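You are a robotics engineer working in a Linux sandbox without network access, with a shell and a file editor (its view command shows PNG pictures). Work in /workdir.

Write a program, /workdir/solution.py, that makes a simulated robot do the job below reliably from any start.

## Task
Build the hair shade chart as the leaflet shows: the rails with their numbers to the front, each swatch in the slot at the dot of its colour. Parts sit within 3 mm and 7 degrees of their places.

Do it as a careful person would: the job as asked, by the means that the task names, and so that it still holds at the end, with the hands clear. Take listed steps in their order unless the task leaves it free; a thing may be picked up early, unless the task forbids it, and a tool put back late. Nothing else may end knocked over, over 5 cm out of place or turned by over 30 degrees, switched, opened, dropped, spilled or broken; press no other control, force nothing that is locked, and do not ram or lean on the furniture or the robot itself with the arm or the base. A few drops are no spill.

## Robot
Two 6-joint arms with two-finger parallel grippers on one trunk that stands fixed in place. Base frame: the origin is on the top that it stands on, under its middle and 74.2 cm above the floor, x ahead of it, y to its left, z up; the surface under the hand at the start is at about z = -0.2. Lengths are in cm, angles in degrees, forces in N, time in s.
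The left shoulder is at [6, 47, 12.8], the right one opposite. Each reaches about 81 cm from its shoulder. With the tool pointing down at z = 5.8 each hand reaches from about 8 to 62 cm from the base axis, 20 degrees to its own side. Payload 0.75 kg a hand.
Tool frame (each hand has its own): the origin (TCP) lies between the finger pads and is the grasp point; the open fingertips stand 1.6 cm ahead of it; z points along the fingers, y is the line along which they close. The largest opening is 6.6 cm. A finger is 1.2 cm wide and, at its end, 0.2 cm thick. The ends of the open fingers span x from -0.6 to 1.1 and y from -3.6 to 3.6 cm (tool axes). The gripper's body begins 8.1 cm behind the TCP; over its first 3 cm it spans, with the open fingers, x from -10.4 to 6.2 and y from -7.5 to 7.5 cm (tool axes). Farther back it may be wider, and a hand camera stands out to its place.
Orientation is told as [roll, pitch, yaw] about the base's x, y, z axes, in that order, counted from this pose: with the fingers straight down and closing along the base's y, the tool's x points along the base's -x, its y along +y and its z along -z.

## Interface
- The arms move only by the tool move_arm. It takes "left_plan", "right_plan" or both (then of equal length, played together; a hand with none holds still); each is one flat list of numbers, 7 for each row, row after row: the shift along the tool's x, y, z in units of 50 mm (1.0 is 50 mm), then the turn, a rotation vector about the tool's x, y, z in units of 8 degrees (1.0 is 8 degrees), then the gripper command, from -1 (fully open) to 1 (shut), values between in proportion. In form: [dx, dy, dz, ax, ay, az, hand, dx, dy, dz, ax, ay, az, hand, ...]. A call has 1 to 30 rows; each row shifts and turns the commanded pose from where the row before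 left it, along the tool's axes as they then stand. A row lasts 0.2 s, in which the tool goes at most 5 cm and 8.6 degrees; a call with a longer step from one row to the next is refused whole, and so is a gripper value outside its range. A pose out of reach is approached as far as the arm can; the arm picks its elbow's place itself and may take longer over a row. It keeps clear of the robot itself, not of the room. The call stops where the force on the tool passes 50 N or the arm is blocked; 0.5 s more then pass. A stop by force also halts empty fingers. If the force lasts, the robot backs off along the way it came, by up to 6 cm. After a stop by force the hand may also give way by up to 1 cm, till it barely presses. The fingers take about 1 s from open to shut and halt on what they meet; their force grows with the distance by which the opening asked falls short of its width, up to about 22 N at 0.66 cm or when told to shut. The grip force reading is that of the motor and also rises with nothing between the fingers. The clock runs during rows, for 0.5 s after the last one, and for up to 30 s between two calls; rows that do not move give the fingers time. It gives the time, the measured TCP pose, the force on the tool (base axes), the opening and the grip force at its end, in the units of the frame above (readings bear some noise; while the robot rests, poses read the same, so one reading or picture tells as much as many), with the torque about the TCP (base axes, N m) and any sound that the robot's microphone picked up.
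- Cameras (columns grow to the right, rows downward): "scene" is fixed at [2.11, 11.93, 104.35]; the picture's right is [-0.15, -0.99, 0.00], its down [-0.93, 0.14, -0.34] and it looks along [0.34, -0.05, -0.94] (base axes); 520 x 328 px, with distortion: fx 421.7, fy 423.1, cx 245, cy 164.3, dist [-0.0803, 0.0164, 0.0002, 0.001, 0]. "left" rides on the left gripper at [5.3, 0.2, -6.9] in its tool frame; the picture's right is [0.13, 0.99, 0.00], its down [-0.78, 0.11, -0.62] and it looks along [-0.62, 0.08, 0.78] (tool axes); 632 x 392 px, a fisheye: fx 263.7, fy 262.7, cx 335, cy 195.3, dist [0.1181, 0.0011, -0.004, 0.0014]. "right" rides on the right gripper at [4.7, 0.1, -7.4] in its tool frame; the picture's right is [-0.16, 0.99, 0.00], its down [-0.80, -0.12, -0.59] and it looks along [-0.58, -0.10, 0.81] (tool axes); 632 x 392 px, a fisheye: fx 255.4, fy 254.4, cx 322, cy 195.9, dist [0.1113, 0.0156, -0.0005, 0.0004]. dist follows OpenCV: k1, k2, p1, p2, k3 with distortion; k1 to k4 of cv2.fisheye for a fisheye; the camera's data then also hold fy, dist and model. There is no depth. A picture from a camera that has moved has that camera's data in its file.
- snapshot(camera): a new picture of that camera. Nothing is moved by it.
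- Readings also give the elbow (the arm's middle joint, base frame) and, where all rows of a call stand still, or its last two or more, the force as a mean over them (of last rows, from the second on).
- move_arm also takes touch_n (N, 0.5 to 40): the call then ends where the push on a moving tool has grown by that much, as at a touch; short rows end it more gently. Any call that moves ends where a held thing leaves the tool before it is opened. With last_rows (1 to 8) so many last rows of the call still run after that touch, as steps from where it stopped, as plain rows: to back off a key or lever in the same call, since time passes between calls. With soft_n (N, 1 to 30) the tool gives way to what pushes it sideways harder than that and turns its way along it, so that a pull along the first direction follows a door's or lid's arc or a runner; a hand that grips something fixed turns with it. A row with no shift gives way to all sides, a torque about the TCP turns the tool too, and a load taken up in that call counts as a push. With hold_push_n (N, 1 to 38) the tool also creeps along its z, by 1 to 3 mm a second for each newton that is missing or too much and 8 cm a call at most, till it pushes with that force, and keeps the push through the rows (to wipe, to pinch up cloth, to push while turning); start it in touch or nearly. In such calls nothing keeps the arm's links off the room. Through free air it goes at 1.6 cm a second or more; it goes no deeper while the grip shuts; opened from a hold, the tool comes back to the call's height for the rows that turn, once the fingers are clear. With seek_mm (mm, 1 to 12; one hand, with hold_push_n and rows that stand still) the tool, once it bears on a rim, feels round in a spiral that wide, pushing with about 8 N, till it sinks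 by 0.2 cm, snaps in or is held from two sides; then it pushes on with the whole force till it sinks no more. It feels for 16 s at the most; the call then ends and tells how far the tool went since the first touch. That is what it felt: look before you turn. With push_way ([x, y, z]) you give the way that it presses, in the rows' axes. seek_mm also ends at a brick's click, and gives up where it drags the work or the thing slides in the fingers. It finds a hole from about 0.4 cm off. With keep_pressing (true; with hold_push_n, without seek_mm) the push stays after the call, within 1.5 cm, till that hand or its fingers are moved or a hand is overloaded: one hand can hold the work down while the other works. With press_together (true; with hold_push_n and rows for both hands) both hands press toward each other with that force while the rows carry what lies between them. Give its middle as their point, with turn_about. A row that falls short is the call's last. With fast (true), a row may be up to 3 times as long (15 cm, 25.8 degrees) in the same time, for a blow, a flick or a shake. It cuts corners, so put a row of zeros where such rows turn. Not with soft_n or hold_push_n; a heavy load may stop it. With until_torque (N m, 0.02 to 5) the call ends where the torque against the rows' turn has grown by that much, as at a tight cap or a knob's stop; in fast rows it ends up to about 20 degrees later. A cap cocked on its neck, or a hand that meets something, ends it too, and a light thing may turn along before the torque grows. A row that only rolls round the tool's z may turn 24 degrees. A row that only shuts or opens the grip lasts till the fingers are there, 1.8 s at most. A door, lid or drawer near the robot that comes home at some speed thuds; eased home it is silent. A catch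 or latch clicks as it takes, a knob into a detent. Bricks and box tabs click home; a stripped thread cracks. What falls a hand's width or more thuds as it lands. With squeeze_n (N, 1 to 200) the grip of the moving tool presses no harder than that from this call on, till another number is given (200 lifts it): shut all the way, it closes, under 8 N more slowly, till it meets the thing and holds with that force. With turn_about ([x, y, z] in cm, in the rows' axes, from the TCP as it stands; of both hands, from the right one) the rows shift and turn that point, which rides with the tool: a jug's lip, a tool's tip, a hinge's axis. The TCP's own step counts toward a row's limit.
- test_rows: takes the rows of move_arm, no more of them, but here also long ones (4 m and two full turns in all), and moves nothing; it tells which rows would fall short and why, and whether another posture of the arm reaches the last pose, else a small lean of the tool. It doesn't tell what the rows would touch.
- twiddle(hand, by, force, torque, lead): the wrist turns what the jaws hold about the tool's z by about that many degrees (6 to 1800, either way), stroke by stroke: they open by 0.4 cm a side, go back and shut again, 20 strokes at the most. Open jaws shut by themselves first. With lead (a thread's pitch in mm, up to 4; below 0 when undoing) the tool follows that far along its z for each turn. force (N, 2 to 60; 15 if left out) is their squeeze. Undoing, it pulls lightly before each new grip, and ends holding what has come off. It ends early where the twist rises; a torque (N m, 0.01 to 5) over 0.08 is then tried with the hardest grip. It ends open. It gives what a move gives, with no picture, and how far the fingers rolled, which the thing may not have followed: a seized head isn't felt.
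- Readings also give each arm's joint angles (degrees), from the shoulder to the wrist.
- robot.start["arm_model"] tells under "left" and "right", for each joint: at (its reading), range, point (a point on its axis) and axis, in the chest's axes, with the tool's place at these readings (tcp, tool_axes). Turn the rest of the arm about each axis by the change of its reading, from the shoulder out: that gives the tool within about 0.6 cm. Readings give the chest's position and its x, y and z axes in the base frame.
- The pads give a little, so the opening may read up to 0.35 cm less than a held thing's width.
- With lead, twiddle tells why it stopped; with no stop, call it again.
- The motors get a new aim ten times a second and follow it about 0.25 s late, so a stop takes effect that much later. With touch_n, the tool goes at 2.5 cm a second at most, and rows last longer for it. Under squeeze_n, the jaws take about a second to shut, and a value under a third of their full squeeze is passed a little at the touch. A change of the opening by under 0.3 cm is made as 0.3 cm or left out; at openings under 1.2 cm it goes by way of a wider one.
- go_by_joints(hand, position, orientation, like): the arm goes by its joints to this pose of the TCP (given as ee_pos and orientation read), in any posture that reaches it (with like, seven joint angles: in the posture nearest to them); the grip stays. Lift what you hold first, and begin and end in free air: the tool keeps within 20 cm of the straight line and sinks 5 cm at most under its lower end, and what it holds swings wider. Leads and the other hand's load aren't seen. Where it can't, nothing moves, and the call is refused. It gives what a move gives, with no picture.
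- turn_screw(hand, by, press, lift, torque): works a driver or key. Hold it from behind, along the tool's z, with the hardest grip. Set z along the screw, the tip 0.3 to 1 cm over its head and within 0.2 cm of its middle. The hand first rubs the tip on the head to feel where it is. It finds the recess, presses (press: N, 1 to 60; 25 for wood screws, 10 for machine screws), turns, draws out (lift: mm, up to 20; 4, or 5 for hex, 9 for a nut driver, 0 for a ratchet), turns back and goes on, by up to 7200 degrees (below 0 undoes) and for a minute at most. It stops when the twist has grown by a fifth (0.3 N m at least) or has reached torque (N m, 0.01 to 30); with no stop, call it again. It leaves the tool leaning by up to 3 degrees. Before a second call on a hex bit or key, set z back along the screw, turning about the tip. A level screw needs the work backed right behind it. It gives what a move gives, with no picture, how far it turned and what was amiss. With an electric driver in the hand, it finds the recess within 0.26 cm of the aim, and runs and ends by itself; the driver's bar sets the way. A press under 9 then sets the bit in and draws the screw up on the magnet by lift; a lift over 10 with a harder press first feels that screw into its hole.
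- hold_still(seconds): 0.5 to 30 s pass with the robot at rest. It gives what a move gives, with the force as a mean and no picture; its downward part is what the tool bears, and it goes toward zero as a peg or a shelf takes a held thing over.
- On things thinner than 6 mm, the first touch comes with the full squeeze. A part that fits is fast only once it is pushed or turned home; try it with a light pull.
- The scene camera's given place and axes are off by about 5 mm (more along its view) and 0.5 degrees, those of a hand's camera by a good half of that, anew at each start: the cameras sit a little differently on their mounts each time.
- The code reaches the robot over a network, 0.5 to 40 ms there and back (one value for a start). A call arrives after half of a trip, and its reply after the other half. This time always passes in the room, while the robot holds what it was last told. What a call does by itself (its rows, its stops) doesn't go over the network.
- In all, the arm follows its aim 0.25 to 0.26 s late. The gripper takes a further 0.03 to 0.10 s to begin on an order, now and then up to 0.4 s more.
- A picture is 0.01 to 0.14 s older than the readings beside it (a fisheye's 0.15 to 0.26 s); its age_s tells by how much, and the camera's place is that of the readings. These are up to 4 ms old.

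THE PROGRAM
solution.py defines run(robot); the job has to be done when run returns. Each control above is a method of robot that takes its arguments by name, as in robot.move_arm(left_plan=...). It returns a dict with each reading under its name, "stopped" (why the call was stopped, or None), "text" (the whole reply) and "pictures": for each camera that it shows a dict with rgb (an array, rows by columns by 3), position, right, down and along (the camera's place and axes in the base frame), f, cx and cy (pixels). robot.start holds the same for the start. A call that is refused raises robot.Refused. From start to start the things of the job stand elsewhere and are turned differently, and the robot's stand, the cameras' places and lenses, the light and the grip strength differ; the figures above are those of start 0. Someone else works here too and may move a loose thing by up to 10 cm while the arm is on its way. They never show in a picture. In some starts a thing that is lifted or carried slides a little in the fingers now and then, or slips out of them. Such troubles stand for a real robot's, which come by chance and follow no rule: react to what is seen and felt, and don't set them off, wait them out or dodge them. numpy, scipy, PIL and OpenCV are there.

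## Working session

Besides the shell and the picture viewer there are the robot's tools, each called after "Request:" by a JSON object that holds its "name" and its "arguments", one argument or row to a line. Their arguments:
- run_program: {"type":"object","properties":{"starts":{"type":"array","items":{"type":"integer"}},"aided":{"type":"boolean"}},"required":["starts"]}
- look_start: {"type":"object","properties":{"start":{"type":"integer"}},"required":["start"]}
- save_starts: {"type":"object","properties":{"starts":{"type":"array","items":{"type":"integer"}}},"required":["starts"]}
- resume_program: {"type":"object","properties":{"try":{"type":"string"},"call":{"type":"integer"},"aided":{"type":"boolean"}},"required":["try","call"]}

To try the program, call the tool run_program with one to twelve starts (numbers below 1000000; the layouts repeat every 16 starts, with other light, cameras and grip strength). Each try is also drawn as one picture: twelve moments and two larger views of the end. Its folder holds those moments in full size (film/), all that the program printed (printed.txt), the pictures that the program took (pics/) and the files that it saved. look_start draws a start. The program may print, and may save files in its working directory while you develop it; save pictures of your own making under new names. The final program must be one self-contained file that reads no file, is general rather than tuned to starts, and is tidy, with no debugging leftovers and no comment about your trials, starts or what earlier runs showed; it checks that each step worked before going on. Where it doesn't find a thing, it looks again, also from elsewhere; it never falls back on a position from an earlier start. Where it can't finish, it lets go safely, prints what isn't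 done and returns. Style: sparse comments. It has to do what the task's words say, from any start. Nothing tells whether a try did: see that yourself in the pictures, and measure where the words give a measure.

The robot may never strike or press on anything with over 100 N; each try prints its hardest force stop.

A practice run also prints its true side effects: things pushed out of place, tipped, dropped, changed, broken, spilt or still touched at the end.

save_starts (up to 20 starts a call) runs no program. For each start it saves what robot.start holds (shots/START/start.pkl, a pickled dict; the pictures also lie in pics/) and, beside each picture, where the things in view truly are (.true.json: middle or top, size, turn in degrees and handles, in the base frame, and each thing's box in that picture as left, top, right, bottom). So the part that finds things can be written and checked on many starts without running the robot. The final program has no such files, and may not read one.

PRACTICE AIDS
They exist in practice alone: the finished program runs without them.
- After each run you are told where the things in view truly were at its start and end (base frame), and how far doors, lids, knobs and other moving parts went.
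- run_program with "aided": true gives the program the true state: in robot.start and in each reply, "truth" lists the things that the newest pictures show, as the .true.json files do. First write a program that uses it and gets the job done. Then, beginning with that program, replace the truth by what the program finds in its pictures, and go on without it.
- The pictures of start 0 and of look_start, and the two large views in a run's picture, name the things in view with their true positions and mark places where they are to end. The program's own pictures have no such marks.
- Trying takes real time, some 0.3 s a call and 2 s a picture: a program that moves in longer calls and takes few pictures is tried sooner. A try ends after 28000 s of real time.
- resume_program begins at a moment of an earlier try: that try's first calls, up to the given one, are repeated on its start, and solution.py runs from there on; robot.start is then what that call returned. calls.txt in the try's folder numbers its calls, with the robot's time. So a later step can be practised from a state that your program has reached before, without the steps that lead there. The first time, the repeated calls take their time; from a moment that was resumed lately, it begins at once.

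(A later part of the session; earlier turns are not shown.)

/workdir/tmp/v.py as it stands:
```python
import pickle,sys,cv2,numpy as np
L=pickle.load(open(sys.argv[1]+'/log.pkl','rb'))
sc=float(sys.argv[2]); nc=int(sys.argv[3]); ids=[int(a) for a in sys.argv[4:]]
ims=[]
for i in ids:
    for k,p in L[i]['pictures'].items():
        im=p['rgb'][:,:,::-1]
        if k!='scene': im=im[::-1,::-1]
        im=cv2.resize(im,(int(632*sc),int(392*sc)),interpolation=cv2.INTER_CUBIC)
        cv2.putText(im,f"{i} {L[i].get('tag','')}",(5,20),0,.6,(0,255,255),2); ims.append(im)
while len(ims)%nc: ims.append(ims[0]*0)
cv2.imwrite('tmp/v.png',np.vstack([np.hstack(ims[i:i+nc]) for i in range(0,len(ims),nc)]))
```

```bash
cd /workdir && python3 -c "
import pickle
for r in ('004_start4','004_start14'):
  L=pickle.load(open(f'runs/{r}/log.pkl','rb')); print([(i,l['tag']) for i,l in enumerate(L) if l['tag']!='fine'])" | head -1; grep fine runs/004_start4/printed.txt | awk '{$1="";$2="";$3="";$4="";print}' | cut -c1-110 | sed 's/\[ 0\. 0\. -81\.\]//' | cut -d F -f1; python3 tmp/v.py runs/004_start4 1.5 2 6 7 21 24 83 87
```

```text
[(0, '-4,0,14,0'), (1, '8,5,12,0'), (2, '2,10,14,-45'), (3, '6,6,13,-90'), (4, '-5,6,10,-90'), (5, '0,14,22,0'), (6, '-2,24,20,90'), (7, '-6,28,12,90'), (8, '-6,29,7,90'), (9, '-6,29,20,45'), (10, '-2,29,22,0'), (11, '-6,29,14,0'), (12, '-8,29,7,0'), (13, '-18,29,7,0'), (14, '-6,29,14,-45'), (15, '-6,29,7,-90'), (16, '-2,29,20,-90'), (17, '11,29,20,-90'), (18, '11,29,15,-90'), (19, '0,14,22,-90'), (69, '0,-26,24,0'), (70, '4,-26,18,0'), (71, '0,-14,24,0'), (72, '2,0,14,0'), (73, '0,0,16,45'), (74, '0,0,16,90'), (75, '0,-8,13,90'), (76, '0,-8,20,90'), (77, '0,-28,20,90'), (78, '-5,-28,14,90'), (79, '-5,-38,11,90'), (80, '3,-28,12,90'), (81, '0,-28,20,0'), (82, '0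,-28,14,-90'), (83, '0,-8,16,-90'), (84, '0,0,16,-90'), (85, '0,-20,20,0'), (86, '-12,-26,14,0'), (87, '-11,-26,5,0'), (88, '-11,-26,14,0'), (89, 'g-0.5'), (90, 'g-0.2'), (91, 'g0'), (92, 'g0.2'), (93, 'g0.4'), (94, 'g0.6'), (95, 'g0.8'), (96, 'g1')]
    cmd [32.28 1.25 13.3 ]  err [0.05 0.27 0.36] [-0.1 -0.1 0.2] 
    cmd [32.48 1.25 13.3 ]  err [-0.12 0.17 0.36] [-0.1 -0.2 0.2] 
    cmd [32.68 1.25 13.3 ]  err [-0.25 0.09 0.35] [-0.1 -0.1 0.1] 
    cmd [32.88 1.25 13.3 ]  err [-0.4 0.03 0.36] [-0.1 -0.1 0. ] 
    cmd [32.68 1.25 13.3 ]  err [-0.19 0.02 0.36] [-0.1 -0.1 0. ] 
    cmd [32.48 1.25 13.3 ]  err [ 0.02 -0.01 0.36] [-0.2 -0.2 0. ] 
    cmd [32.28 1.25 13.3 ]  err [ 0.25 -0.03 0.28] [-0.2 -0.2 0. ] 
    cmd [32.08 1.25 13.3 ]  err [ 0.41 -0. 0.06] [ 0. -0.1 0.2] 
    cmd [31.88 1.25 13.3 ]  err [ 0.37 -0. -0.23] [0.3 0. 0.2] 
    cmd [31.68 1.25 13.3 ]  err [ 0.37 -0. -0.53] [0.6 0.2 0.2] 
    cmd [31.48 1.25 13.3 ]  err [ 0.39 0.03 -0.65] [0.7 0.2 0.2] 
    cmd [31.28 1.25 13.3 ]  err [ 0.38 0.03 -0.6 ] [0.7 0.2 0.2] 
    cmd [31.48 1.25 13.3 ]  err [ 0.16 0.07 -0.61] [0.8 0.3 0.2] 
    cmd [31.68 1.25 13.3 ]  err [-0.07 0.11 -0.6 ] [0.9 0.3 0.2] 
    cmd [31.88 1.25 13.3 ]  err [-0.22 0.09 -0.52] [0.8 0.3 0.2] 
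    cmd [32.08 1.25 13.3 ]  err [-0.33 0.03 -0.31] [0.6 0.2 0. ] 
    cmd [32.08 1.45 13.3 ]  err [-0.23 -0.21 -0.32] [ 0.3 0. -0. ] 
    cmd [32.08 1.65 13.3 ]  err [-0.24 -0.33 -0.52] [0.5 0.2 0. ] 
    cmd [32.08 1.85 13.3 ]  err [-0.27 -0.32 -0.7 ] [0.7 0.2 0. ] 
    cmd [32.08 2.05 13.3 ]  err [-0.25 -0.28 -0.65] [0.7 0.2 0. ] 
    cmd [32.08 1.85 13.3 ]  err [-0.32 -0.01 -0.67] [0.9 0.3 0. ] 
    cmd [32.08 1.65 13.3 ]  err [-0.25 0.1 -0.32] [0.6 0.2 0. ] 
    cmd [32.08 1.45 13.3 ]  err [-0.15 0.15 0.07] [ 0.2 -0.1 -0. ] 
    cmd [32.08 1.25 13.3 ]  err [-0.07 0.18 0.39] [-0.1 -0.2 0. ] 
    cmd [32.08 1.05 13.3 ]  err [0.02 0.24 0.37] [-0.1 -0.2 0. ] 
    cmd [32.08 0.85 13.3 ]  err [0.12 0.29 0.38] [-0.1 -0.2 0.1] 
    cmd [32.08 0.65 13.3 ]  err [0.17 0.34 0.39] [-0.1 -0.2 0.2] 
    cmd [32.08 0.45 13.3 ]  err [0.23 0.38 0.36] [-0.1 -0.2 0.2] 
    cmd [32.08 0.65 13.3 ]  err [0.26 0.11 0.35] [-0.2 -0.2 0.2] 
    cmd [32.08 0.85 13.3 ]  err [ 0.25 -0.06 0.12] [-0.1 -0.2 0.2] 
    cmd [32.08 1.05 13.3 ]  err [ 0.15 -0.08 -0.46] [0.5 0.1 0.2] 
    cmd [32.08 1.25 13.3 ]  err [ 0.08 -0.17 -0.71] [0.7 0.2 0.2] 
    cmd [32.08 1.25 13.5 ]  err [ 0.04 -0.12 -0.89] [0.9 0.3 0.2] 
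    cmd [32.08 1.25 13.7 ]  err [ 0.01 -0. -1.02] [1. 0.5 0.2] 
    cmd [32.08 1.25 13.9 ]  err [-0.08 0.12 -1.12] [1.2 0.6 0.2] 
    cmd [32.08 1.25 14.1 ]  err [-0.04 0.06 -1. ] [1.1 0.5 0.2] 
    cmd [32.08 1.25 13.9 ]  err [ 0.02 -0.06 -0.76] [0.9 0.3 0.2] 
    cmd [32.08 1.25 13.7 ]  err [ 0.04 -0.11 -0.66] [0.7 0.2 0.2] 
    cmd [32.08 1.25 13.5 ]  err [ 0.06 -0.14 -0.48] [0.6 0.2 0.2] 
    cmd [32.08 1.25 13.3 ]  err [ 0.08 -0.12 -0.52] [0.6 0.2 0.2] 
    cmd [32.08 1.25 13.1 ]  err [ 0.11 -0.19 -0.42] [0.4 0.1 0.2] 
    cmd [32.08 1.25 12.9 ]  err [ 0.1 -0.17 -0.44] [0.5 0.1 0.2] 
    cmd [32.08 1.25 12.7 ]  err [ 0.03 -0.06 -0.68] [0.7 0.2 0.2] 
    cmd [32.08 1.25 12.5 ]  err [ 0.03 -0.09 -0.68] [0.7 0.2 0.2] 
    cmd [32.08 1.25 12.7 ]  err [ 0. -0. -0.85] [0.9 0.3 0.2] 
    cmd [32.08 1.25 12.9 ]  err [-0.09 0.1 -1.04] [1.2 0.5 0.2] 
    cmd [32.08 1.25 13.1 ]  err [-0.05 0.1 -1.06] [1.2 0.5 0.2] 
    cmd [32.08 1.25 13.3 ]  err [-0.04 0.06 -0.92] [1. 0.5 0.2] 
```

View /workdir/tmp/v.png

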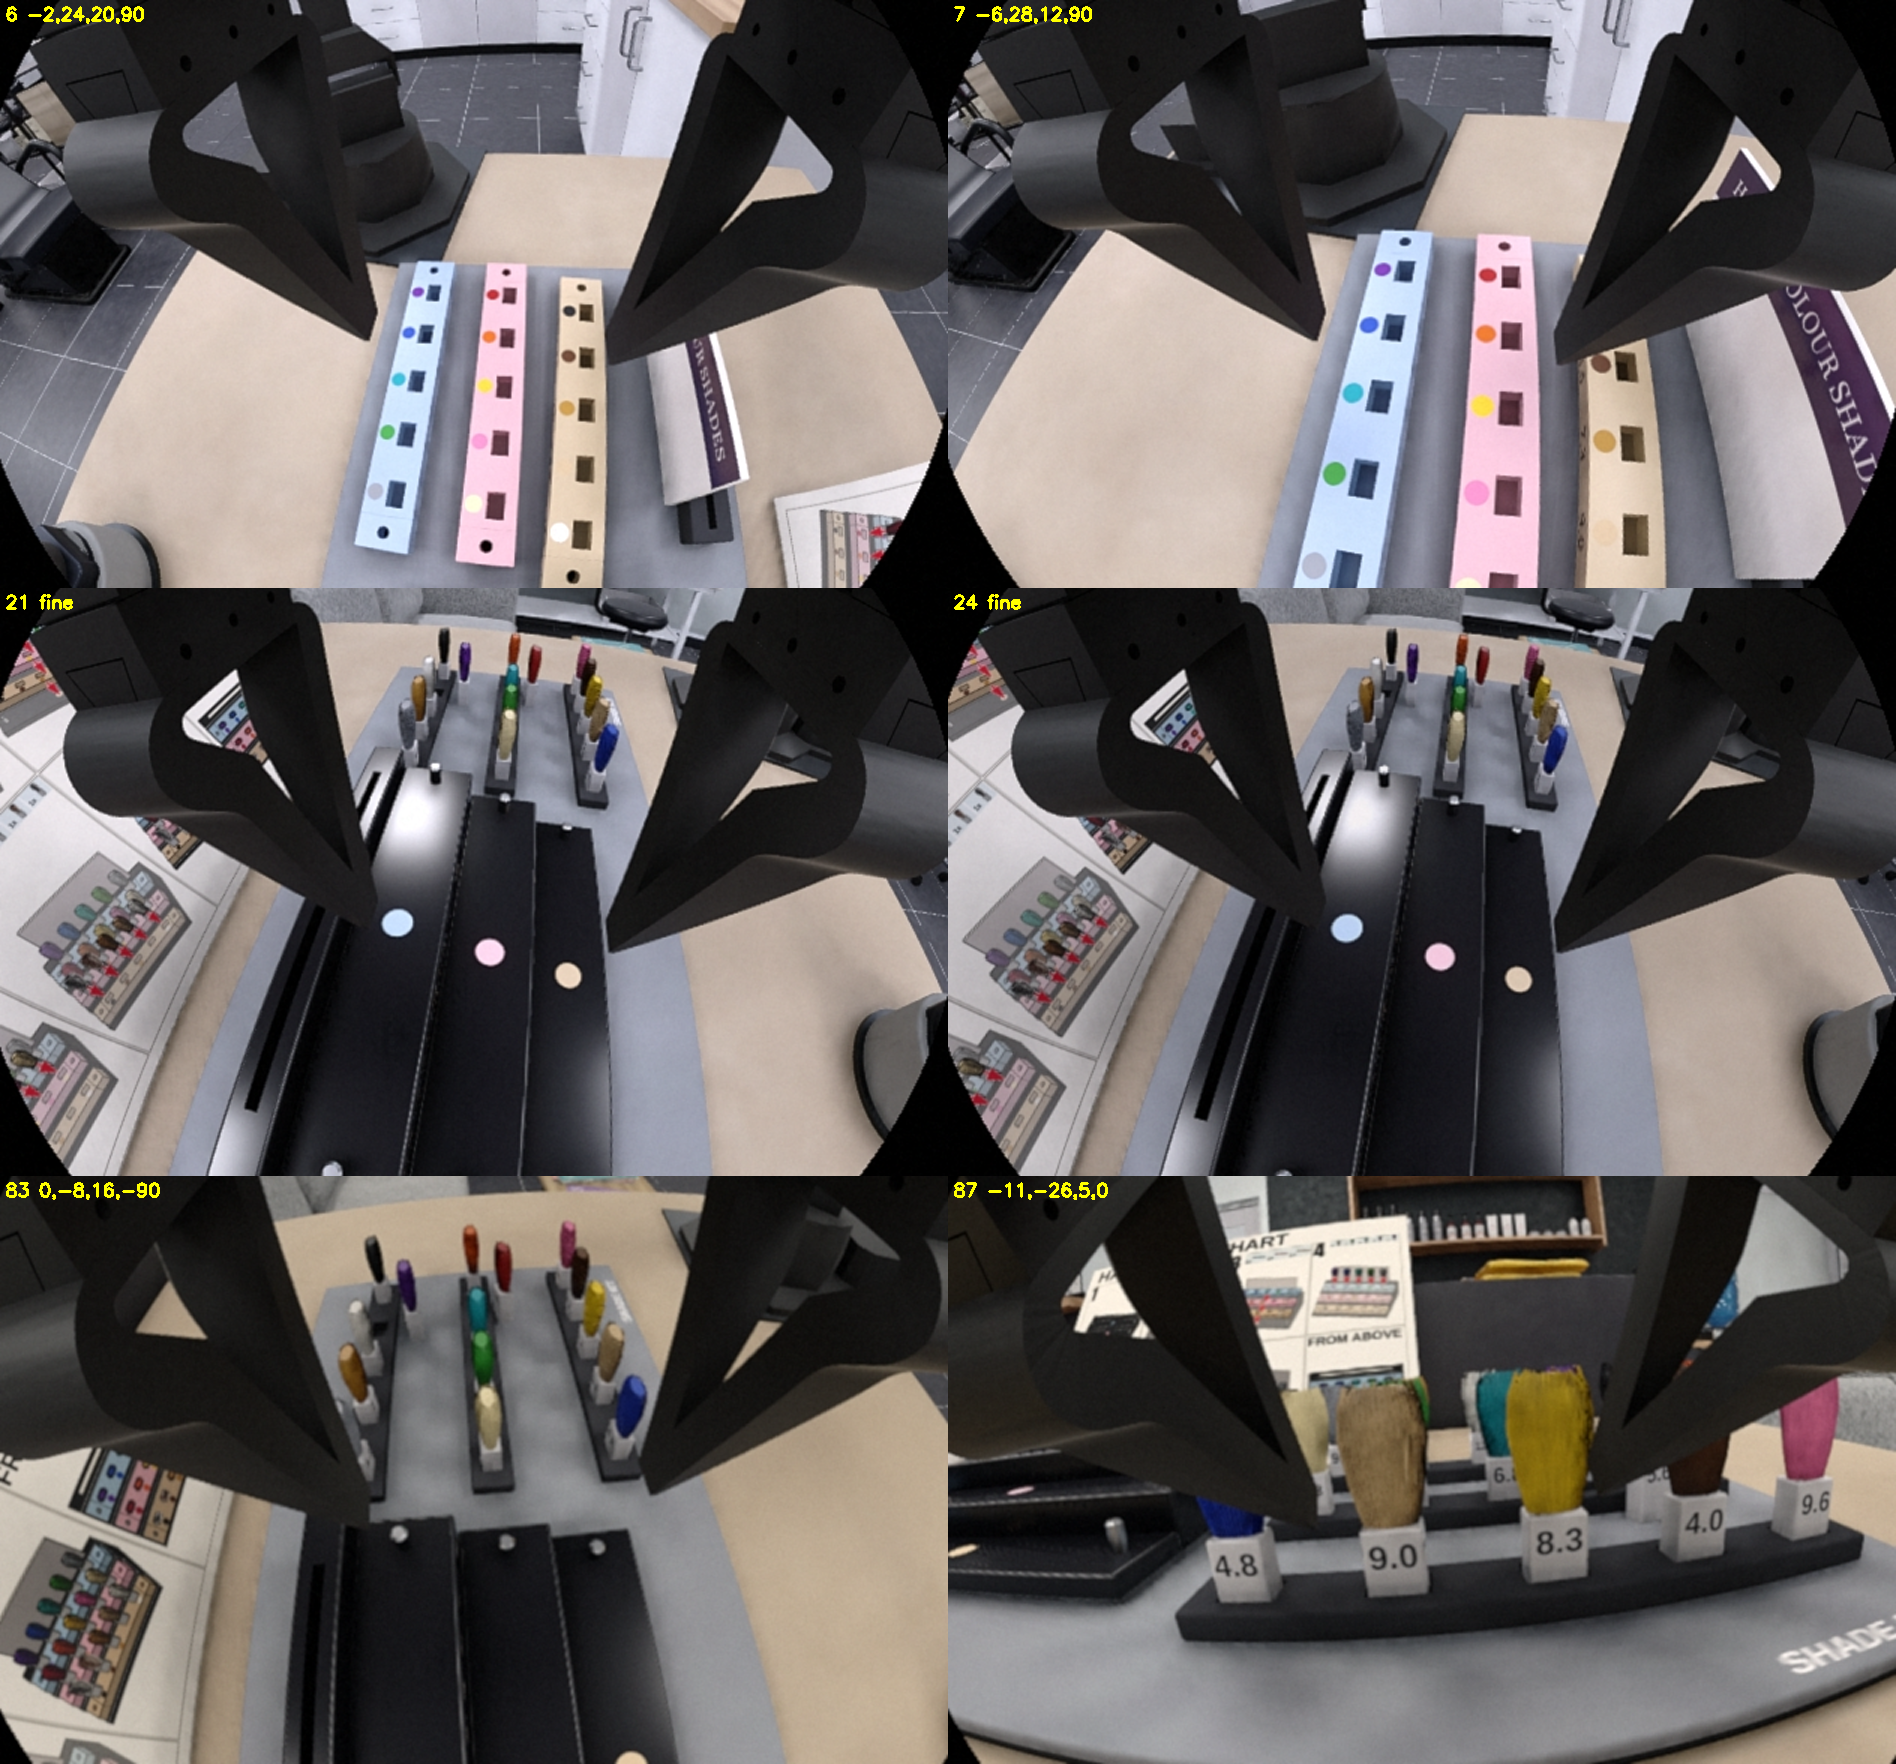

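```bash
cd /workdir && python3 -c "import matplotlib; print(matplotlib.__version__)"; cat > dev/kin.py <<'E'
import numpy as np
from scipy.spatial.transform import Rotation as Rot
R0=np.diag([-1.,1.,-1.])
def ori(r=0,p=0,y=0): return Rot.from_euler('xyz',[r,p,y],degrees=True).as_matrix()@R0
class Kin:
    def __init__(s,start,name):
        m=start['arm_model'][name]; k=[0,1,3,4,5,6]
        s.q0=np.radians(np.array(m['at'])[k]); s.P=np.array(m['point'])[k]+start['chest position']; A=np.array(m['axis'])[k]; s.A=A/np.linalg.norm(A,axis=1)[:,None]
        s.tcp=np.array(m['tcp'])+start['chest position']; s.R=Rot.from_matrix(np.array(m['tool_axes']).T).as_matrix()
    def fk(s,q):
        R=np.eye(3);t=np.zeros(3);P=[];A=[]
        for i in range(6):
            P.append(R@s.P[i]+t);A.append(R@s.A[i])
            Ri=Rot.from_rotvec(s.A[i]*(q[i]-s.q0[i])).as_matrix()
            t=t+R@(s.P[i]-Ri@s.P[i]);R=R@Ri
        p=R@s.tcp+t;P=np.array(P);A=np.array(A)
        return p,R@s.R,np.vstack([np.cross(A,p-P).T,A.T])
    def ik(s,p,R,q):
        q=q.copy()
        for i in range(20):
            a,B,J=s.fk(q); e=np.r_[p-a,Rot.from_matrix(R@B.T).as_rotvec()]
            q+=np.linalg.solve(J,e)
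            if np.abs(e).max()<1e-7:break
        return q
E
cat > tmp/a1.py <<'E'
import sys,pickle; sys.path.insert(0,'dev')
from kin import *
np.set_printoptions(precision=2,suppress=True,linewidth=200,floatmode='fixed',sign=' ')
s=int(sys.argv[1]); st=pickle.load(open(f'shots/{s}/start.pkl','rb')); M=pickle.load(open(f'runs/004_start{s}/moves.pkl','rb'))
K={n:Kin(st,n) for n in('left','right')}; prev={}
for m in M[int(sys.argv[2]):int(sys.argv[3])]:
    n=m['arm'];r=m['r'];qr=np.radians(np.array(r[n+'_joint angles'])[[0,1,3,4,5,6]])
    q=K[n].ik(np.array(r[n+'_ee_pos']),ori(*r[n+'_orientation']),qr); qc=K[n].ik(m['cp'],m['cR'],qr)
    pq,pc=prev.get(n,(q,qc))
    print(n[0],m['tag'][:1],'%.2f'%np.abs(np.degrees(q-qr)).max(),'dq',np.clip(np.degrees(q-pq),-9,9),'cmd-q',np.degrees(qc-q))
    prev[n]=(q,qc)
E
python3 tmp/a1.py 4 1 72
```

```text
l  0.07 dq [ 0.00  0.00  0.00  0.00  0.00  0.00] cmd-q [ 0.13  0.45  0.46  0.02 -0.28  0.64]
l  0.10 dq [-9.00 -0.35  5.61 -0.12 -4.58 -9.00] cmd-q [-0.04  0.25 -0.32  0.14  0.03 -0.24]
l  0.07 dq [ 2.88 -9.00  9.00  0.12 -8.19 -9.00] cmd-q [ 0.30 -0.62  0.04 -0.01  0.26 -0.60]
l  0.09 dq [-1.25  9.00 -9.00 -0.04  5.86 -9.00] cmd-q [-0.35  0.96 -1.23 -0.00  0.50 -0.25]
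l  0.06 dq [ 9.00 -6.45  9.00 -0.02 -9.00  9.00] cmd-q [ 0.13 -0.79  0.13  0.02  0.24  0.23]
l  0.05 dq [-8.34 -9.00 -2.11  0.18  9.00  9.00] cmd-q [-0.34 -0.69 -0.47 -0.10  0.21  0.56]
l  0.09 dq [-3.88 -9.00  9.00  0.06 -8.76  9.00] cmd-q [-0.37 -0.34  0.39 -0.17 -0.15  0.54]
l  0.12 dq [ 1.63 -6.05  9.00 -0.03 -9.00  2.39] cmd-q [ 0.79 -0.05  0.09 -0.15 -0.00  0.95]
l  0.10 dq [-0.14  2.06  7.49 -0.01 -9.00 -0.26] cmd-q [ 0.09  0.99 -0.00 -0.13  0.08  0.35]
l  0.11 dq [ 0.03 -7.38 -9.00 -0.08  9.00 -9.00] cmd-q [ 0.04  0.04 -1.06 -0.03  0.61 -0.36]
l  0.13 dq [-6.21  2.38 -7.16  0.27  4.13 -9.00] cmd-q [-0.07  1.00 -0.98 -0.30  0.26 -0.26]
l  0.07 dq [ 5.77 -0.21  9.00  0.05 -9.00  5.27] cmd-q [ 0.47  0.25  0.61 -0.35 -0.24  0.77]
l  0.07 dq [ 3.13  3.59  9.00 -0.12 -9.00  3.20] cmd-q [ 0.80  1.19  0.59 -0.22 -0.44  1.02]
l  0.09 dq [ 9.00 -0.24  5.46 -9.00  4.64  9.00] cmd-q [ 0.42  1.03 -0.11  0.40  0.16  0.03]
l  0.04 dq [-9.00 -4.19 -9.00  9.00  8.74 -9.00] cmd-q [ 0.07  1.10 -1.20 -0.08  0.85  0.09]
l  0.06 dq [ 0.01  6.12  7.26 -0.00 -9.00 -9.00] cmd-q [ 0.08  0.97  0.06 -0.12  0.26 -0.36]
l  0.04 dq [-6.11 -4.18 -9.00  0.02  9.00 -6.58] cmd-q [-0.12  0.38 -1.41 -0.14  0.69 -0.11]
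l  0.10 dq [-9.00  9.00 -9.00  0.30  2.45 -9.00] cmd-q [ 0.19  1.01 -1.16 -0.44  0.41  0.12]
l  0.06 dq [-0.06  1.63  6.17  0.06 -8.50 -0.13] cmd-q [ 0.25  0.76  0.55 -0.51 -0.35  0.25]
l  0.11 dq [ 9.00  7.96 -9.00 -0.45  9.00  9.00] cmd-q [ 0.25  1.50 -1.74 -0.04  0.56  0.25]
l  0.05 dq [ 4.74  9.00 -9.00 -0.13 -3.11  4.84] cmd-q [ 0.31  0.89 -0.72  0.09 -0.13  0.21]
l f 0.06 dq [-0.05  0.47 -0.67  0.04  0.11  0.05] cmd-q [ 0.17  0.70 -0.54  0.06 -0.03 -0.03]
l f 0.11 dq [ 0.06  0.25 -0.44 -0.09  0.15  0.06] cmd-q [-0.07  0.73 -0.60  0.15  0.03 -0.27]
l f 0.04 dq [-0.06  0.33 -0.56  0.09  0.26 -0.16] cmd-q [-0.20  0.69 -0.55  0.06 -0.01 -0.30]
l f 0.11 dq [-0.01  0.22 -0.40  0.00  0.19 -0.11] cmd-q [-0.38  0.76 -0.66  0.06  0.02 -0.38]
l f 0.14 dq [-0.00  0.04 -0.07  0.00  0.03 -0.00] cmd-q [-0.19  0.43 -0.07  0.06 -0.23 -0.19]
l f 0.21 dq [ 0.03 -0.04  0.07 -0.06 -0.16  0.03] cmd-q [-0.03  0.19  0.36  0.11 -0.29 -0.03]
l f 0.07 dq [-0.02  0.09 -0.00  0.00 -0.09 -0.02] cmd-q [ 0.18 -0.19  0.86  0.11 -0.42  0.18]
l f 0.12 dq [ 0.01  0.08  0.27  0.02 -0.13  0.21] cmd-q [ 0.35 -0.55  1.08  0.09 -0.49  0.15]
l f 0.05 dq [ 0.23 -0.03  0.61 -0.01 -0.26  0.23] cmd-q [ 0.31 -0.79  0.95  0.11 -0.44  0.11]
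l f 0.12 dq [ 0.19  0.04  0.51 -0.01 -0.23  0.19] cmd-q [ 0.31 -1.10  0.91  0.12 -0.41  0.11]
l f 0.06 dq [ 0.17 -0.22  0.62 -0.03 -0.30  0.17] cmd-q [ 0.33 -1.14  0.76  0.15 -0.31  0.13]
l f 0.10 dq [ 0.20 -0.28  0.40  0.00 -0.12  0.20] cmd-q [ 0.33 -1.12  0.81  0.15 -0.38  0.12]
l f 0.10 dq [-0.02  0.00  0.02  0.06  0.11 -0.03] cmd-q [ 0.16 -0.86  0.33  0.09 -0.29 -0.04]
l f 0.08 dq [ 0.02 -0.05  0.06 -0.03  0.08  0.02] cmd-q [-0.05 -0.55 -0.19  0.12 -0.17 -0.25]
l f 0.06 dq [-0.05  0.02 -0.19  0.03  0.08 -0.05] cmd-q [-0.19 -0.30 -0.48  0.09 -0.05 -0.39]
l f 0.07 dq [-0.04  0.04 -0.48 -0.03  0.21 -0.24] cmd-q [-0.34 -0.07 -0.48  0.11 -0.05 -0.34]
l f 0.07 dq [-0.08 -0.07  0.14  0.01 -0.39 -0.08] cmd-q [-0.37 -0.47  0.22  0.10 -0.03 -0.37]
l f 0.06 dq [-0.04  0.02  0.35  0.02 -0.15 -0.04] cmd-q [-0.43 -0.96  0.69  0.08 -0.23 -0.44]
l f 0.09 dq [-0.06 -0.35  0.95 -0.07 -0.42 -0.05] cmd-q [-0.49 -1.08  0.54  0.15 -0.15 -0.49]
l f 0.07 dq [-0.15 -0.53  0.84 -0.00 -0.30 -0.15] cmd-q [-0.45 -1.00  0.50  0.15 -0.19 -0.45]
l f 0.05 dq [ 0.02 -0.05  0.12  0.02  0.15  0.02] cmd-q [-0.36 -0.50 -0.41  0.13  0.00 -0.36]
l f 0.10 dq [-0.02 -0.02 -0.63  0.01  0.34 -0.03] cmd-q [-0.23 -0.02 -0.59  0.12  0.01 -0.23]
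l f 0.08 dq [ 0.00  0.05 -0.83 -0.05  0.34  0.00] cmd-q [-0.12  0.41 -0.58  0.16  0.02 -0.12]
l f 0.07 dq [ 0.01  0.21 -0.97  0.01  0.45  0.01] cmd-q [-0.02  0.68 -0.45  0.15 -0.07 -0.02]
l f 0.07 dq [-0.01  0.46 -0.77  0.00  0.31 -0.01] cmd-q [ 0.09  0.71 -0.54  0.15 -0.01  0.09]
l f 0.10 dq [-0.01  0.51 -0.91 -0.00  0.40  0.09] cmd-q [ 0.21  0.70 -0.50  0.15 -0.03  0.12]
l f 0.11 dq [ 0.03  0.45 -0.81 -0.00  0.36  0.13] cmd-q [ 0.29  0.76 -0.59  0.15 -0.00  0.09]
l f 0.11 dq [ 0.03  0.49 -0.81 -0.00  0.32  0.03] cmd-q [ 0.36  0.78 -0.70  0.15  0.08  0.17]
l f 0.06 dq [-0.00  0.13 -0.20  0.03 -0.02 -0.00] cmd-q [ 0.26  0.14  0.42  0.12 -0.30  0.06]
l f 0.07 dq [ 0.01 -0.01  0.46 -0.03 -0.35  0.01] cmd-q [ 0.15 -0.36  0.86  0.15 -0.34 -0.05]
l f 0.09 dq [ 0.01  0.02  1.07 -0.02 -0.46  0.01] cmd-q [ 0.04 -0.88  0.67  0.17 -0.26 -0.16]
l f 0.06 dq [-0.00 -0.15  0.74  0.02 -0.37  0.00] cmd-q [-0.07 -1.22  0.79  0.15 -0.26 -0.27]
l f 0.14 dq [ 0.00  0.04 -0.11  0.02  0.29  0.00] cmd-q [-0.07 -1.26  0.51  0.13 -0.17 -0.27]
l f 0.07 dq [-0.04 -0.12  0.08  0.02  0.26 -0.04] cmd-q [-0.03 -1.13  0.04  0.10 -0.04 -0.23]
l f 0.21 dq [ 0.01 -0.20  0.17  0.02  0.25  0.01] cmd-q [-0.04 -0.92 -0.53  0.08  0.09 -0.24]
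l f 0.16 dq [ 0.02  0.08 -0.75 -0.06  0.54  0.01] cmd-q [-0.05 -0.99 -0.18  0.14 -0.06 -0.26]
l f 0.05 dq [ 0.00  0.07 -0.20  0.01 -0.18  0.00] cmd-q [-0.06 -1.07  0.42  0.13 -0.27 -0.26]
l f 0.07 dq [ 0.02 -0.07  0.31 -0.02 -0.47  0.02] cmd-q [-0.08 -1.00  0.51  0.15 -0.19 -0.27]
l f 0.09 dq [-0.02  0.01  0.02  0.03 -0.12 -0.02] cmd-q [-0.06 -1.02  0.88  0.12 -0.45 -0.26]
l f 0.09 dq [-0.03 -0.02  0.49 -0.00 -0.47 -0.03] cmd-q [-0.03 -1.00  0.76  0.12 -0.36 -0.23]
l f 0.08 dq [ 0.02 -0.00  0.19 -0.02 -0.41  0.02] cmd-q [-0.05 -0.99  0.95  0.14 -0.33 -0.25]
l f 0.09 dq [ 0.01  0.04  0.36 -0.03 -0.30  0.01] cmd-q [-0.06 -1.02  0.96  0.17 -0.41 -0.26]
l f 0.28 dq [-0.00 -0.12  1.05  0.02 -0.71  0.00] cmd-q [-0.06 -0.90  0.28  0.15 -0.07 -0.26]
l f 0.06 dq [ 0.02  0.09  0.22  0.00 -0.31  0.02] cmd-q [-0.07 -0.97  0.41  0.15 -0.13 -0.28]
l f 0.07 dq [-0.03 -0.05  0.03  0.02  0.24 -0.03] cmd-q [-0.05 -0.94  0.03  0.13 -0.00 -0.25]
l f 0.08 dq [ 0.05  0.03 -0.07 -0.04  0.45  0.05] cmd-q [-0.09 -0.98 -0.27  0.17 -0.07 -0.30]
l f 0.11 dq [-0.04  0.04 -0.41 -0.00  0.37 -0.04] cmd-q [-0.06 -1.03 -0.23  0.17 -0.07 -0.26]
l f 0.17 dq [-0.01 -0.09 -0.48  0.07  0.39 -0.02] cmd-q [-0.04 -0.94 -0.12  0.10 -0.08 -0.25]
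l  0.10 dq [-9.00 -9.00  9.00  1.31  9.00  9.00] cmd-q [ 1.29  0.09 -1.09 -1.19  0.29  1.14]
r  0.07 dq [ 0.00  0.00  0.00  0.00  0.00  0.00] cmd-q [ 0.35  0.36 -0.52 -0.22 -0.06  0.03]Traceback (most recent call last):
  File "<string>", line 1, in <module>
    import matplotlib; print(matplotlib.__version__)
    ^^^^^^^^^^^^^^^^^
ModuleNotFoundError: No module named 'matplotlib'
```

```bash
cd /workdir && cat > dev/cam.py <<'E'
import numpy as np, cv2, pickle
from scipy.spatial.transform import Rotation as Rot
from scipy.optimize import least_squares
np.set_printoptions(precision=3,suppress=True,linewidth=200)
def pose(R=None,p=(0,0,0)):
    T=np.eye(4); T[:3,3]=p
    if R is not None: T[:3,:3]=R
    return T
def inv(T): return pose(T[:3,:3].T,-T[:3,:3].T@T[:3,3])
def ap(T,P): return np.asarray(P,float)@T[:3,:3].T+T[:3,3]
def twist(x): return pose(Rot.from_rotvec(x[3:6]).as_matrix(),x[:3])
def untw(T): return np.r_[T[:3,3],Rot.from_matrix(T[:3,:3]).as_rotvec()]
def rz(a): return Rot.from_euler('z',a,degrees=True).as_matrix()
class View:
    def __init__(s,p):
        s.rgb=p['rgb']; s.f=np.array([p['f'],p['fy']]); s.c=np.array([p['cx'],p['cy']]); s.k=p['dist']
        s.T=pose(Rot.from_matrix(np.array([p['right'],p['down'],p['along']]).T).as_matrix(),p['position'])
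    def px(s,P):
        r=np.hypot(P[...,0],P[...,1])+1e-12; t=np.arctan2(r,P[...,2]); t2=t*t; k=s.k
        d=t*(1+t2*(k[0]+t2*(k[1]+t2*(k[2]+t2*k[3]))))
        return P[...,:2]*(d/r)[...,None]*s.f+s.c
    def ray(s,uv):
        m=(np.asarray(uv,float)-s.c)/s.f; d=np.linalg.norm(m,axis=-1)+1e-12
        t=np.linspace(0,1.6,2000);t2=t*t;k=s.k
        t=np.interp(d,t*(1+t2*(k[0]+t2*(k[1]+t2*(k[2]+t2*k[3])))),t)
        return np.concatenate([m*(np.sin(t)/d)[...,None],np.cos(t)[...,None]],-1)
def load(run): 
    L=pickle.load(open(f'runs/{run}/log.pkl','rb'))
    out=[]
    for l in L:
        (k,p),=l['pictures'].items(); v=View(p); v.name=k; v.l=l; out.append(v)
    return out
def unflip(uv,sc=1.5,off=(0,0)):
    uv=(np.array(uv,float)-off+.5)/sc-.5
    return np.array([631,391])-uv
def pnp(v,T,P,uv,w=0.):
    r=least_squares(lambda x:np.r_[(v.px(ap(T@twist(x),P))-uv).ravel(),w*x[3:]],np.zeros(6))
    return T@twist(r.x),np.abs(r.fun).max()
def rect(v,T,xs,ys,z,res):
    X,Y=np.meshgrid(np.arange(xs[1],xs[0],-res),np.arange(ys[1],ys[0],-res),indexing='ij')
    uv=v.px(ap(T,np.stack([X,Y,X*0+z],-1))).astype(np.float32)
    return cv2.remap(v.rgb,uv[...,0],uv[...,1],cv2.INTER_CUBIC)[:,:,::-1].copy()
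E
cat > tmp/a2.py <<'E'
import sys; sys.path.insert(0,'dev')
from cam import *
V=load('004_start4'); s=23.5/25.3
v=V[6]; Tw=pose(rz(9),[25.5,25.3,.3])
P=np.array([[-1.9,12.65,1.8],[1.9,12.65,1.8],[1.9,-12.65,1.8],[-1.9,-12.65,1.8]])*s
T,e=pnp(v,inv(v.T)@Tw,P,unflip([(488,263),(526,264),(514,566),(456,560)]),20); print(e, untw(inv(Tw)@v.T@T)*[1,1,1,57,57,57])
def hit(v,T,uv,z):
    C=inv(T); d=v.ray(uv)@C[:3,:3].T; return (C[:3,3]+d*((z*s-C[2,3])/d[:,2])[:,None])/s
print(hit(v,T,unflip([(506,272),(486,546),(509,295),(507,338),(504,387),(500,443),(496,506),(492,295),(473,503),(489,492),(505,493),(487,519)]),1.8))
v=V[21]; o=(0,588)
uv=unflip([(568,975),(490,952),(397,922),(589,828),(536,823),(535,801),(472,796),(471,773),(404,764),(403,752),(374,748),(566,829),(504,798),(435,768),(332,1170),(376,773),(252,1110),(610,1100)],off=o)
Ts=pose(rz(9),[32.51,-1.51,.3]); 
V0=load('003_start0')
im=[]
for v in (V[0],V[5],V[72],V[1]): im.append(cv2.resize(v.rgb[::-1,::-1,::-1],None,fx=1.5,fy=1.5,interpolation=cv2.INTER_CUBIC))
im=np.vstack([np.hstack(im[:2]),np.hstack(im[2:])])
cv2.imwrite('tmp/v.png',(255*(im/255.)**.6).astype(np.uint8))
E
python3 tmp/a2.py
```

```text
0.4777486788684655 [ 1.594  0.196 -0.383  0.507 -1.001 -0.024]
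[[ -0.044  11.584   1.8  ]
 [ -0.032 -11.55    1.8  ]
 [  0.352   8.906   1.8  ]
 [  0.381   4.422   1.8  ]
 [  0.376  -0.001   1.8  ]
 [  0.358  -4.432   1.8  ]
 [  0.408  -8.878   1.8  ]
 [ -1.194   8.783   1.8  ]
 [ -1.172  -8.826   1.8  ]
 [ -0.148  -7.976   1.8  ]
 [  0.957  -7.948   1.8  ]
 [ -0.125  -9.795   1.8  ]]
```

View /workdir/tmp/v.png

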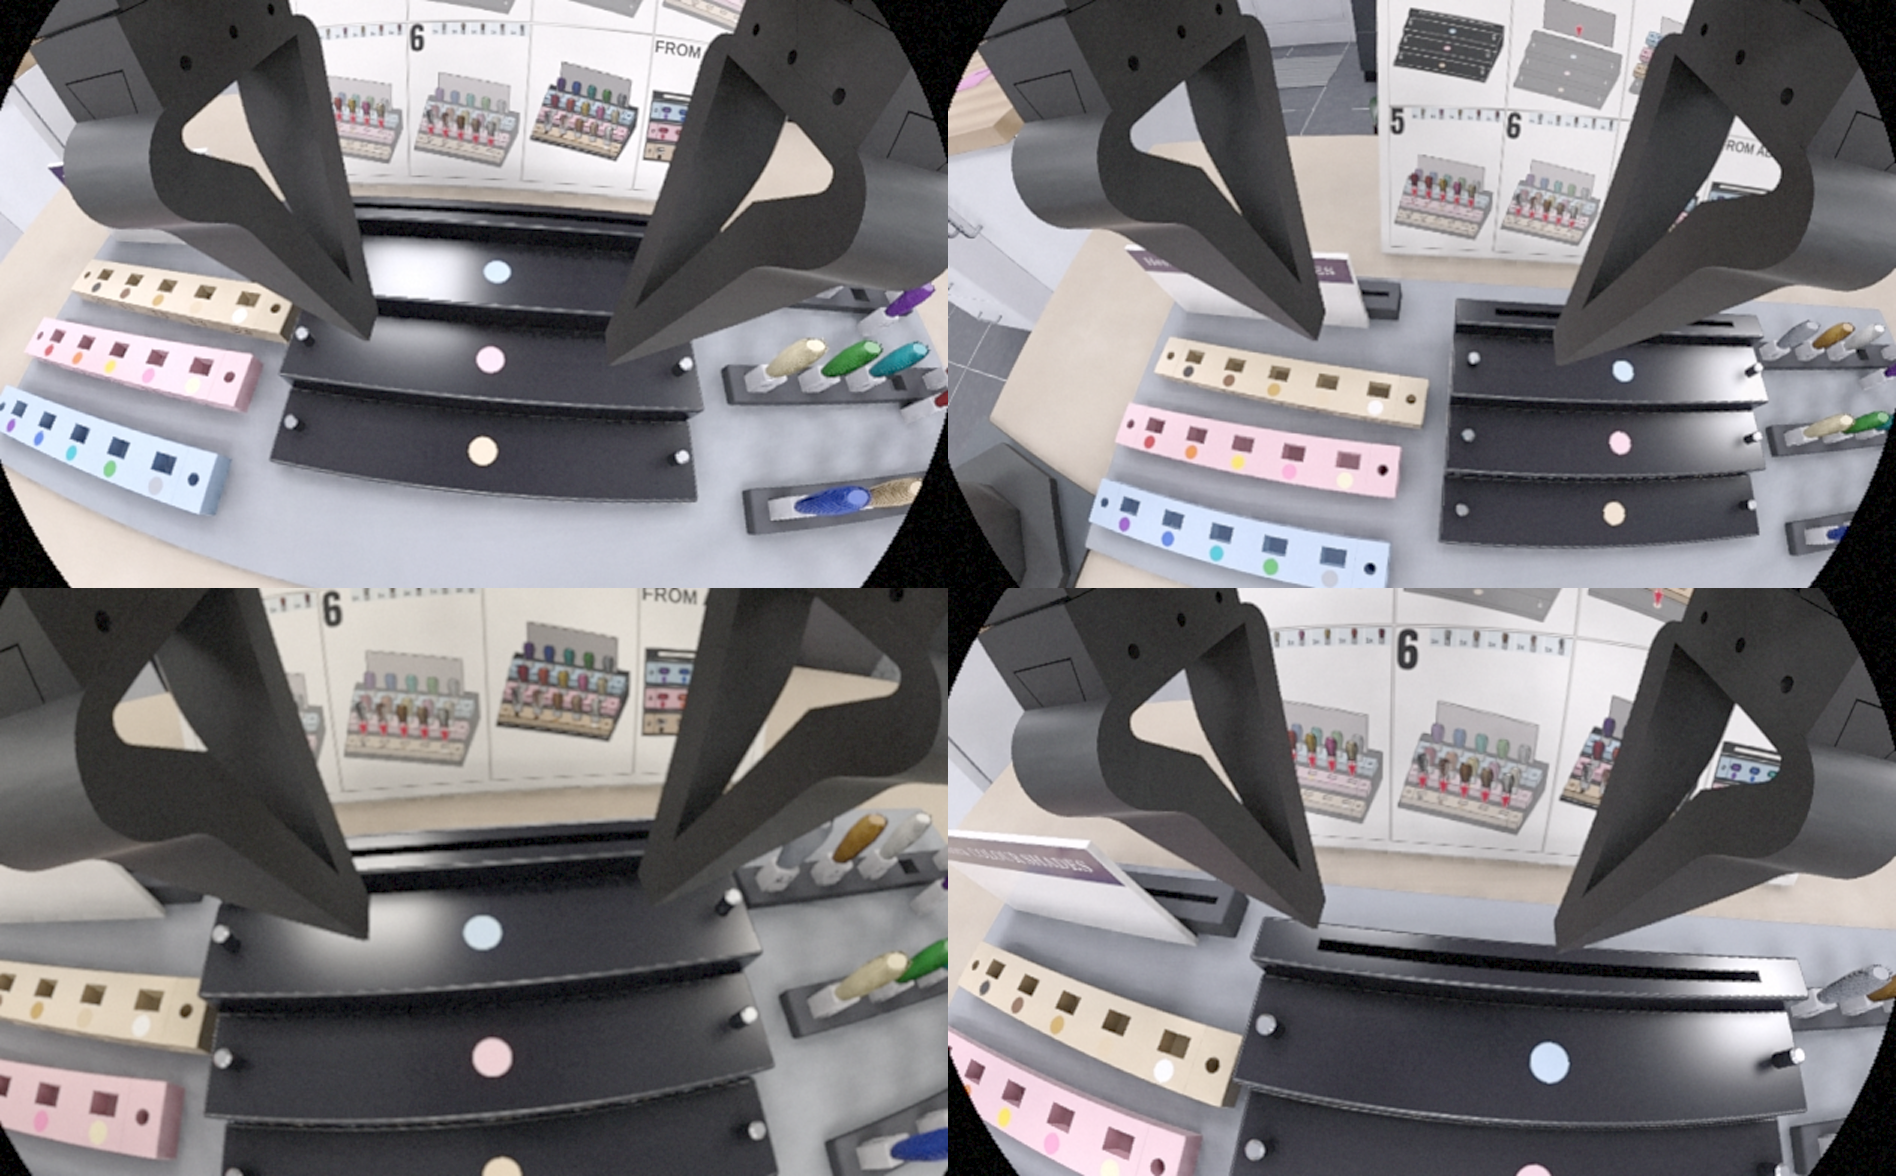

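```bash
cd /workdir && cat > tmp/a3.py <<'E'
import sys; sys.path.insert(0,'dev')
from cam import *
V=load('004_start4'); s=23.5/25.3
obs={0:((0,0),dict(d0=(483,451),d1=(490,359),d2=(497,271),p0l=(291,422),p1l=(301,333),p0r=(682,457),p1r=(686,364),s0l=(271,458),s0r=(697,499),s1l=(280,374),s1r=(704,412),hwr=(229,376),hcr=(193,479),hnr=(275,307),hwl=(41,335),hnl=(88,274))),
5:((948,0),dict(d0=(1613,514),d1=(1620,442),d2=(1623,370),p0l=(1462,510),p1l=(1468,435),p2l=(1473,357),p0r=(1752,504),p1r=(1757,437),p2r=(1757,369),s0l=(1440,540),s0r=(1759,534),s1l=(1444,474),s1r=(1766,470),s2l=(1449,397),s2r=(1768,401),bfl=(1455,321),bbl=(1456,299),bfr=(1765,337),bbr=(1759,316),g0l=(1496,312),g0r=(1733,323),hwr=(1382,469),hwl=(1130,424),hcr=(1370,568),hcl=(1104,502),hnr=(1411,398),hnl=(1169,356))),
1:((948,588),dict(d2=(1549,1062),p2l=(1266,1025),p2r=(1797,1056),p1l=(1253,1150),s2l=(1235,1079),s2r=(1806,1111),bfl=(1252,955),bbl=(1265,919),bfr=(1809,1001),bbr=(1801,961),g0l=(1320,945),g0r=(1759,976),hnr=(1212,1065),hnl=(975,965))),
72:((0,588),dict(d1=(492,1057),d2=(482,932),p2l=(221,933),p1l=(222,1058),p2r=(732,898),p1r=(748,1015),p0r=(756,1130),s2l=(201,995),s2r=(761,953),s1l=(205,1113),s1r=(773,1065),hnr=(186,1004),hwr=(143,1116))),
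21:((0,588),dict(d0=(568,975),d1=(490,952),d2=(397,922),s0r=(589,828),s1r=(535,801),s2r=(471,773),bfr=(403,752),bbr=(374,748),p0r=(566,829),p1r=(504,798),p2r=(435,768),p2l=(332,1170),g0r=(376,773),g0l=(252,1110)))}
names='pitch h0 dh pegh pegx front hw bx0 bx1 bh gx gy X Y A py'.split(); x0=[5.6,1.2,1.6,1.4,0,-2.8,12.9,8.4,11,6,9.8,10.1,32,-1.5,9,11.57]
rails=dict(w=(25.5,25.3,9),c=(19,24.2,9),n=(31.5,24.8,6))
def pt(k,g):
    sg=1 if k[-1]=='l' else -1
    if k[0]=='h':
        r=rails[k[1]]; return ap(pose(rz(r[2]),[r[0],r[1],.3]),np.array([0,sg*11.57,1.8])*s)
    if k[0]=='b': P=[g['bx0' if k[1]=='f' else 'bx1'],sg*g['hw'],g['bh']]
    elif k[0]=='g': P=[g['gx'],sg*g['gy'],g['bh']]
    else:
        i=int(k[1]); x=(i-1)*g['pitch']; z=g['h0']+i*g['dh']
        P={'d':[x,0,z],'p':[x+g['pegx'],sg*g['py'],z+g['pegh']],'s':[x+g['front'],sg*g['hw'],z]}[k[0]]
    return ap(pose(rz(g['A']),[g['X'],g['Y'],.3]),np.array(P)*s)
def f(x):
    g=dict(zip(names,x)); r=[]
    for j,(i,(o,d)) in enumerate(obs.items()):
        e=x[len(names)+6*j:][:6]; C=V[i].T@twist(e)
        r+=list((V[i].px(ap(inv(C),[pt(k,g) for k in d]))-unflip(list(d.values()),off=o)).ravel())
    return np.array(r)
r=least_squares(f,np.r_[x0,np.zeros(30)]); print(np.std(r.fun),np.abs(r.fun).max()); print(dict(zip(names,np.round(r.x,2).tolist())))
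for j,i in enumerate(obs):
    e=r.x[len(names)+6*j:][:6]; print(i,V[i].T[:3,:3]@e[:3],V[i].T[:3,:3]@np.degrees(e[3:]))
V0=load('003_start0')
def crop(v,x,y,w,h,z): return cv2.resize(v.rgb[::-1,::-1,::-1][y:y+h,x:x+w],None,fx=z,fy=z,interpolation=cv2.INTER_CUBIC)
V14=load('004_start14')
a=np.hstack([crop(V[87],160,120,300,170,4),crop(V0[11],180,225,85,85,8)])
b=np.hstack([crop(V0[13],150,170,300,130,4),crop(V0[12],550,200,85,65,8)])
c=np.hstack([crop(V[79],200,130,235,260,4),crop(V[80],200,130,235,260,4)])
cv2.imwrite('tmp/v.png',np.vstack([a,b,c]))
E
python3 tmp/a3.py
```

```text
0.6906359077819092 2.5866461700361185
{'pitch': 5.03, 'h0': 1.21, 'dh': 1.99, 'pegh': 1.29, 'pegx': -0.04, 'front': -2.43, 'hw': 12.92, 'bx0': 7.59, 'bx1': 9.51, 'bh': 6.83, 'gx': 8.64, 'gy': 10.04, 'X': 32.22, 'Y': -1.02, 'A': 9.04, 'py': 11.55}
0 [0.401 0.621 0.575] [ 0.159  4.467 -0.507]
5 [0.447 0.634 0.64 ] [-0.739  4.863 -0.463]
1 [0.157 0.643 0.529] [-0.785  3.793 -0.183]
72 [-0.411  0.343 -0.232] [ 0.067 -1.059  1.639]
21 [0.497 1.256 0.127] [-0.766  3.523 -0.518]Traceback (most recent call last):
  File "/workdir/tmp/a3.py", line 36, in <module>
    cv2.imwrite('tmp/v.png',np.vstack([a,b,c]))
                            ~~~~~~~~~^^^^^^^^^
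    return _nx.concatenate(arrs, 0, dtype=dtype, casting=casting)
           ~~~~~~~~~~~~~~~^^^^^^^^^^^^^^^^^^^^^^^^^^^^^^^^^^^^^^^
ValueError: all the input array dimensions except for the concatenation axis must match exactly, but along dimension 1, the array at index 0 has size 1880 and the array at index 1 has size 1856
```

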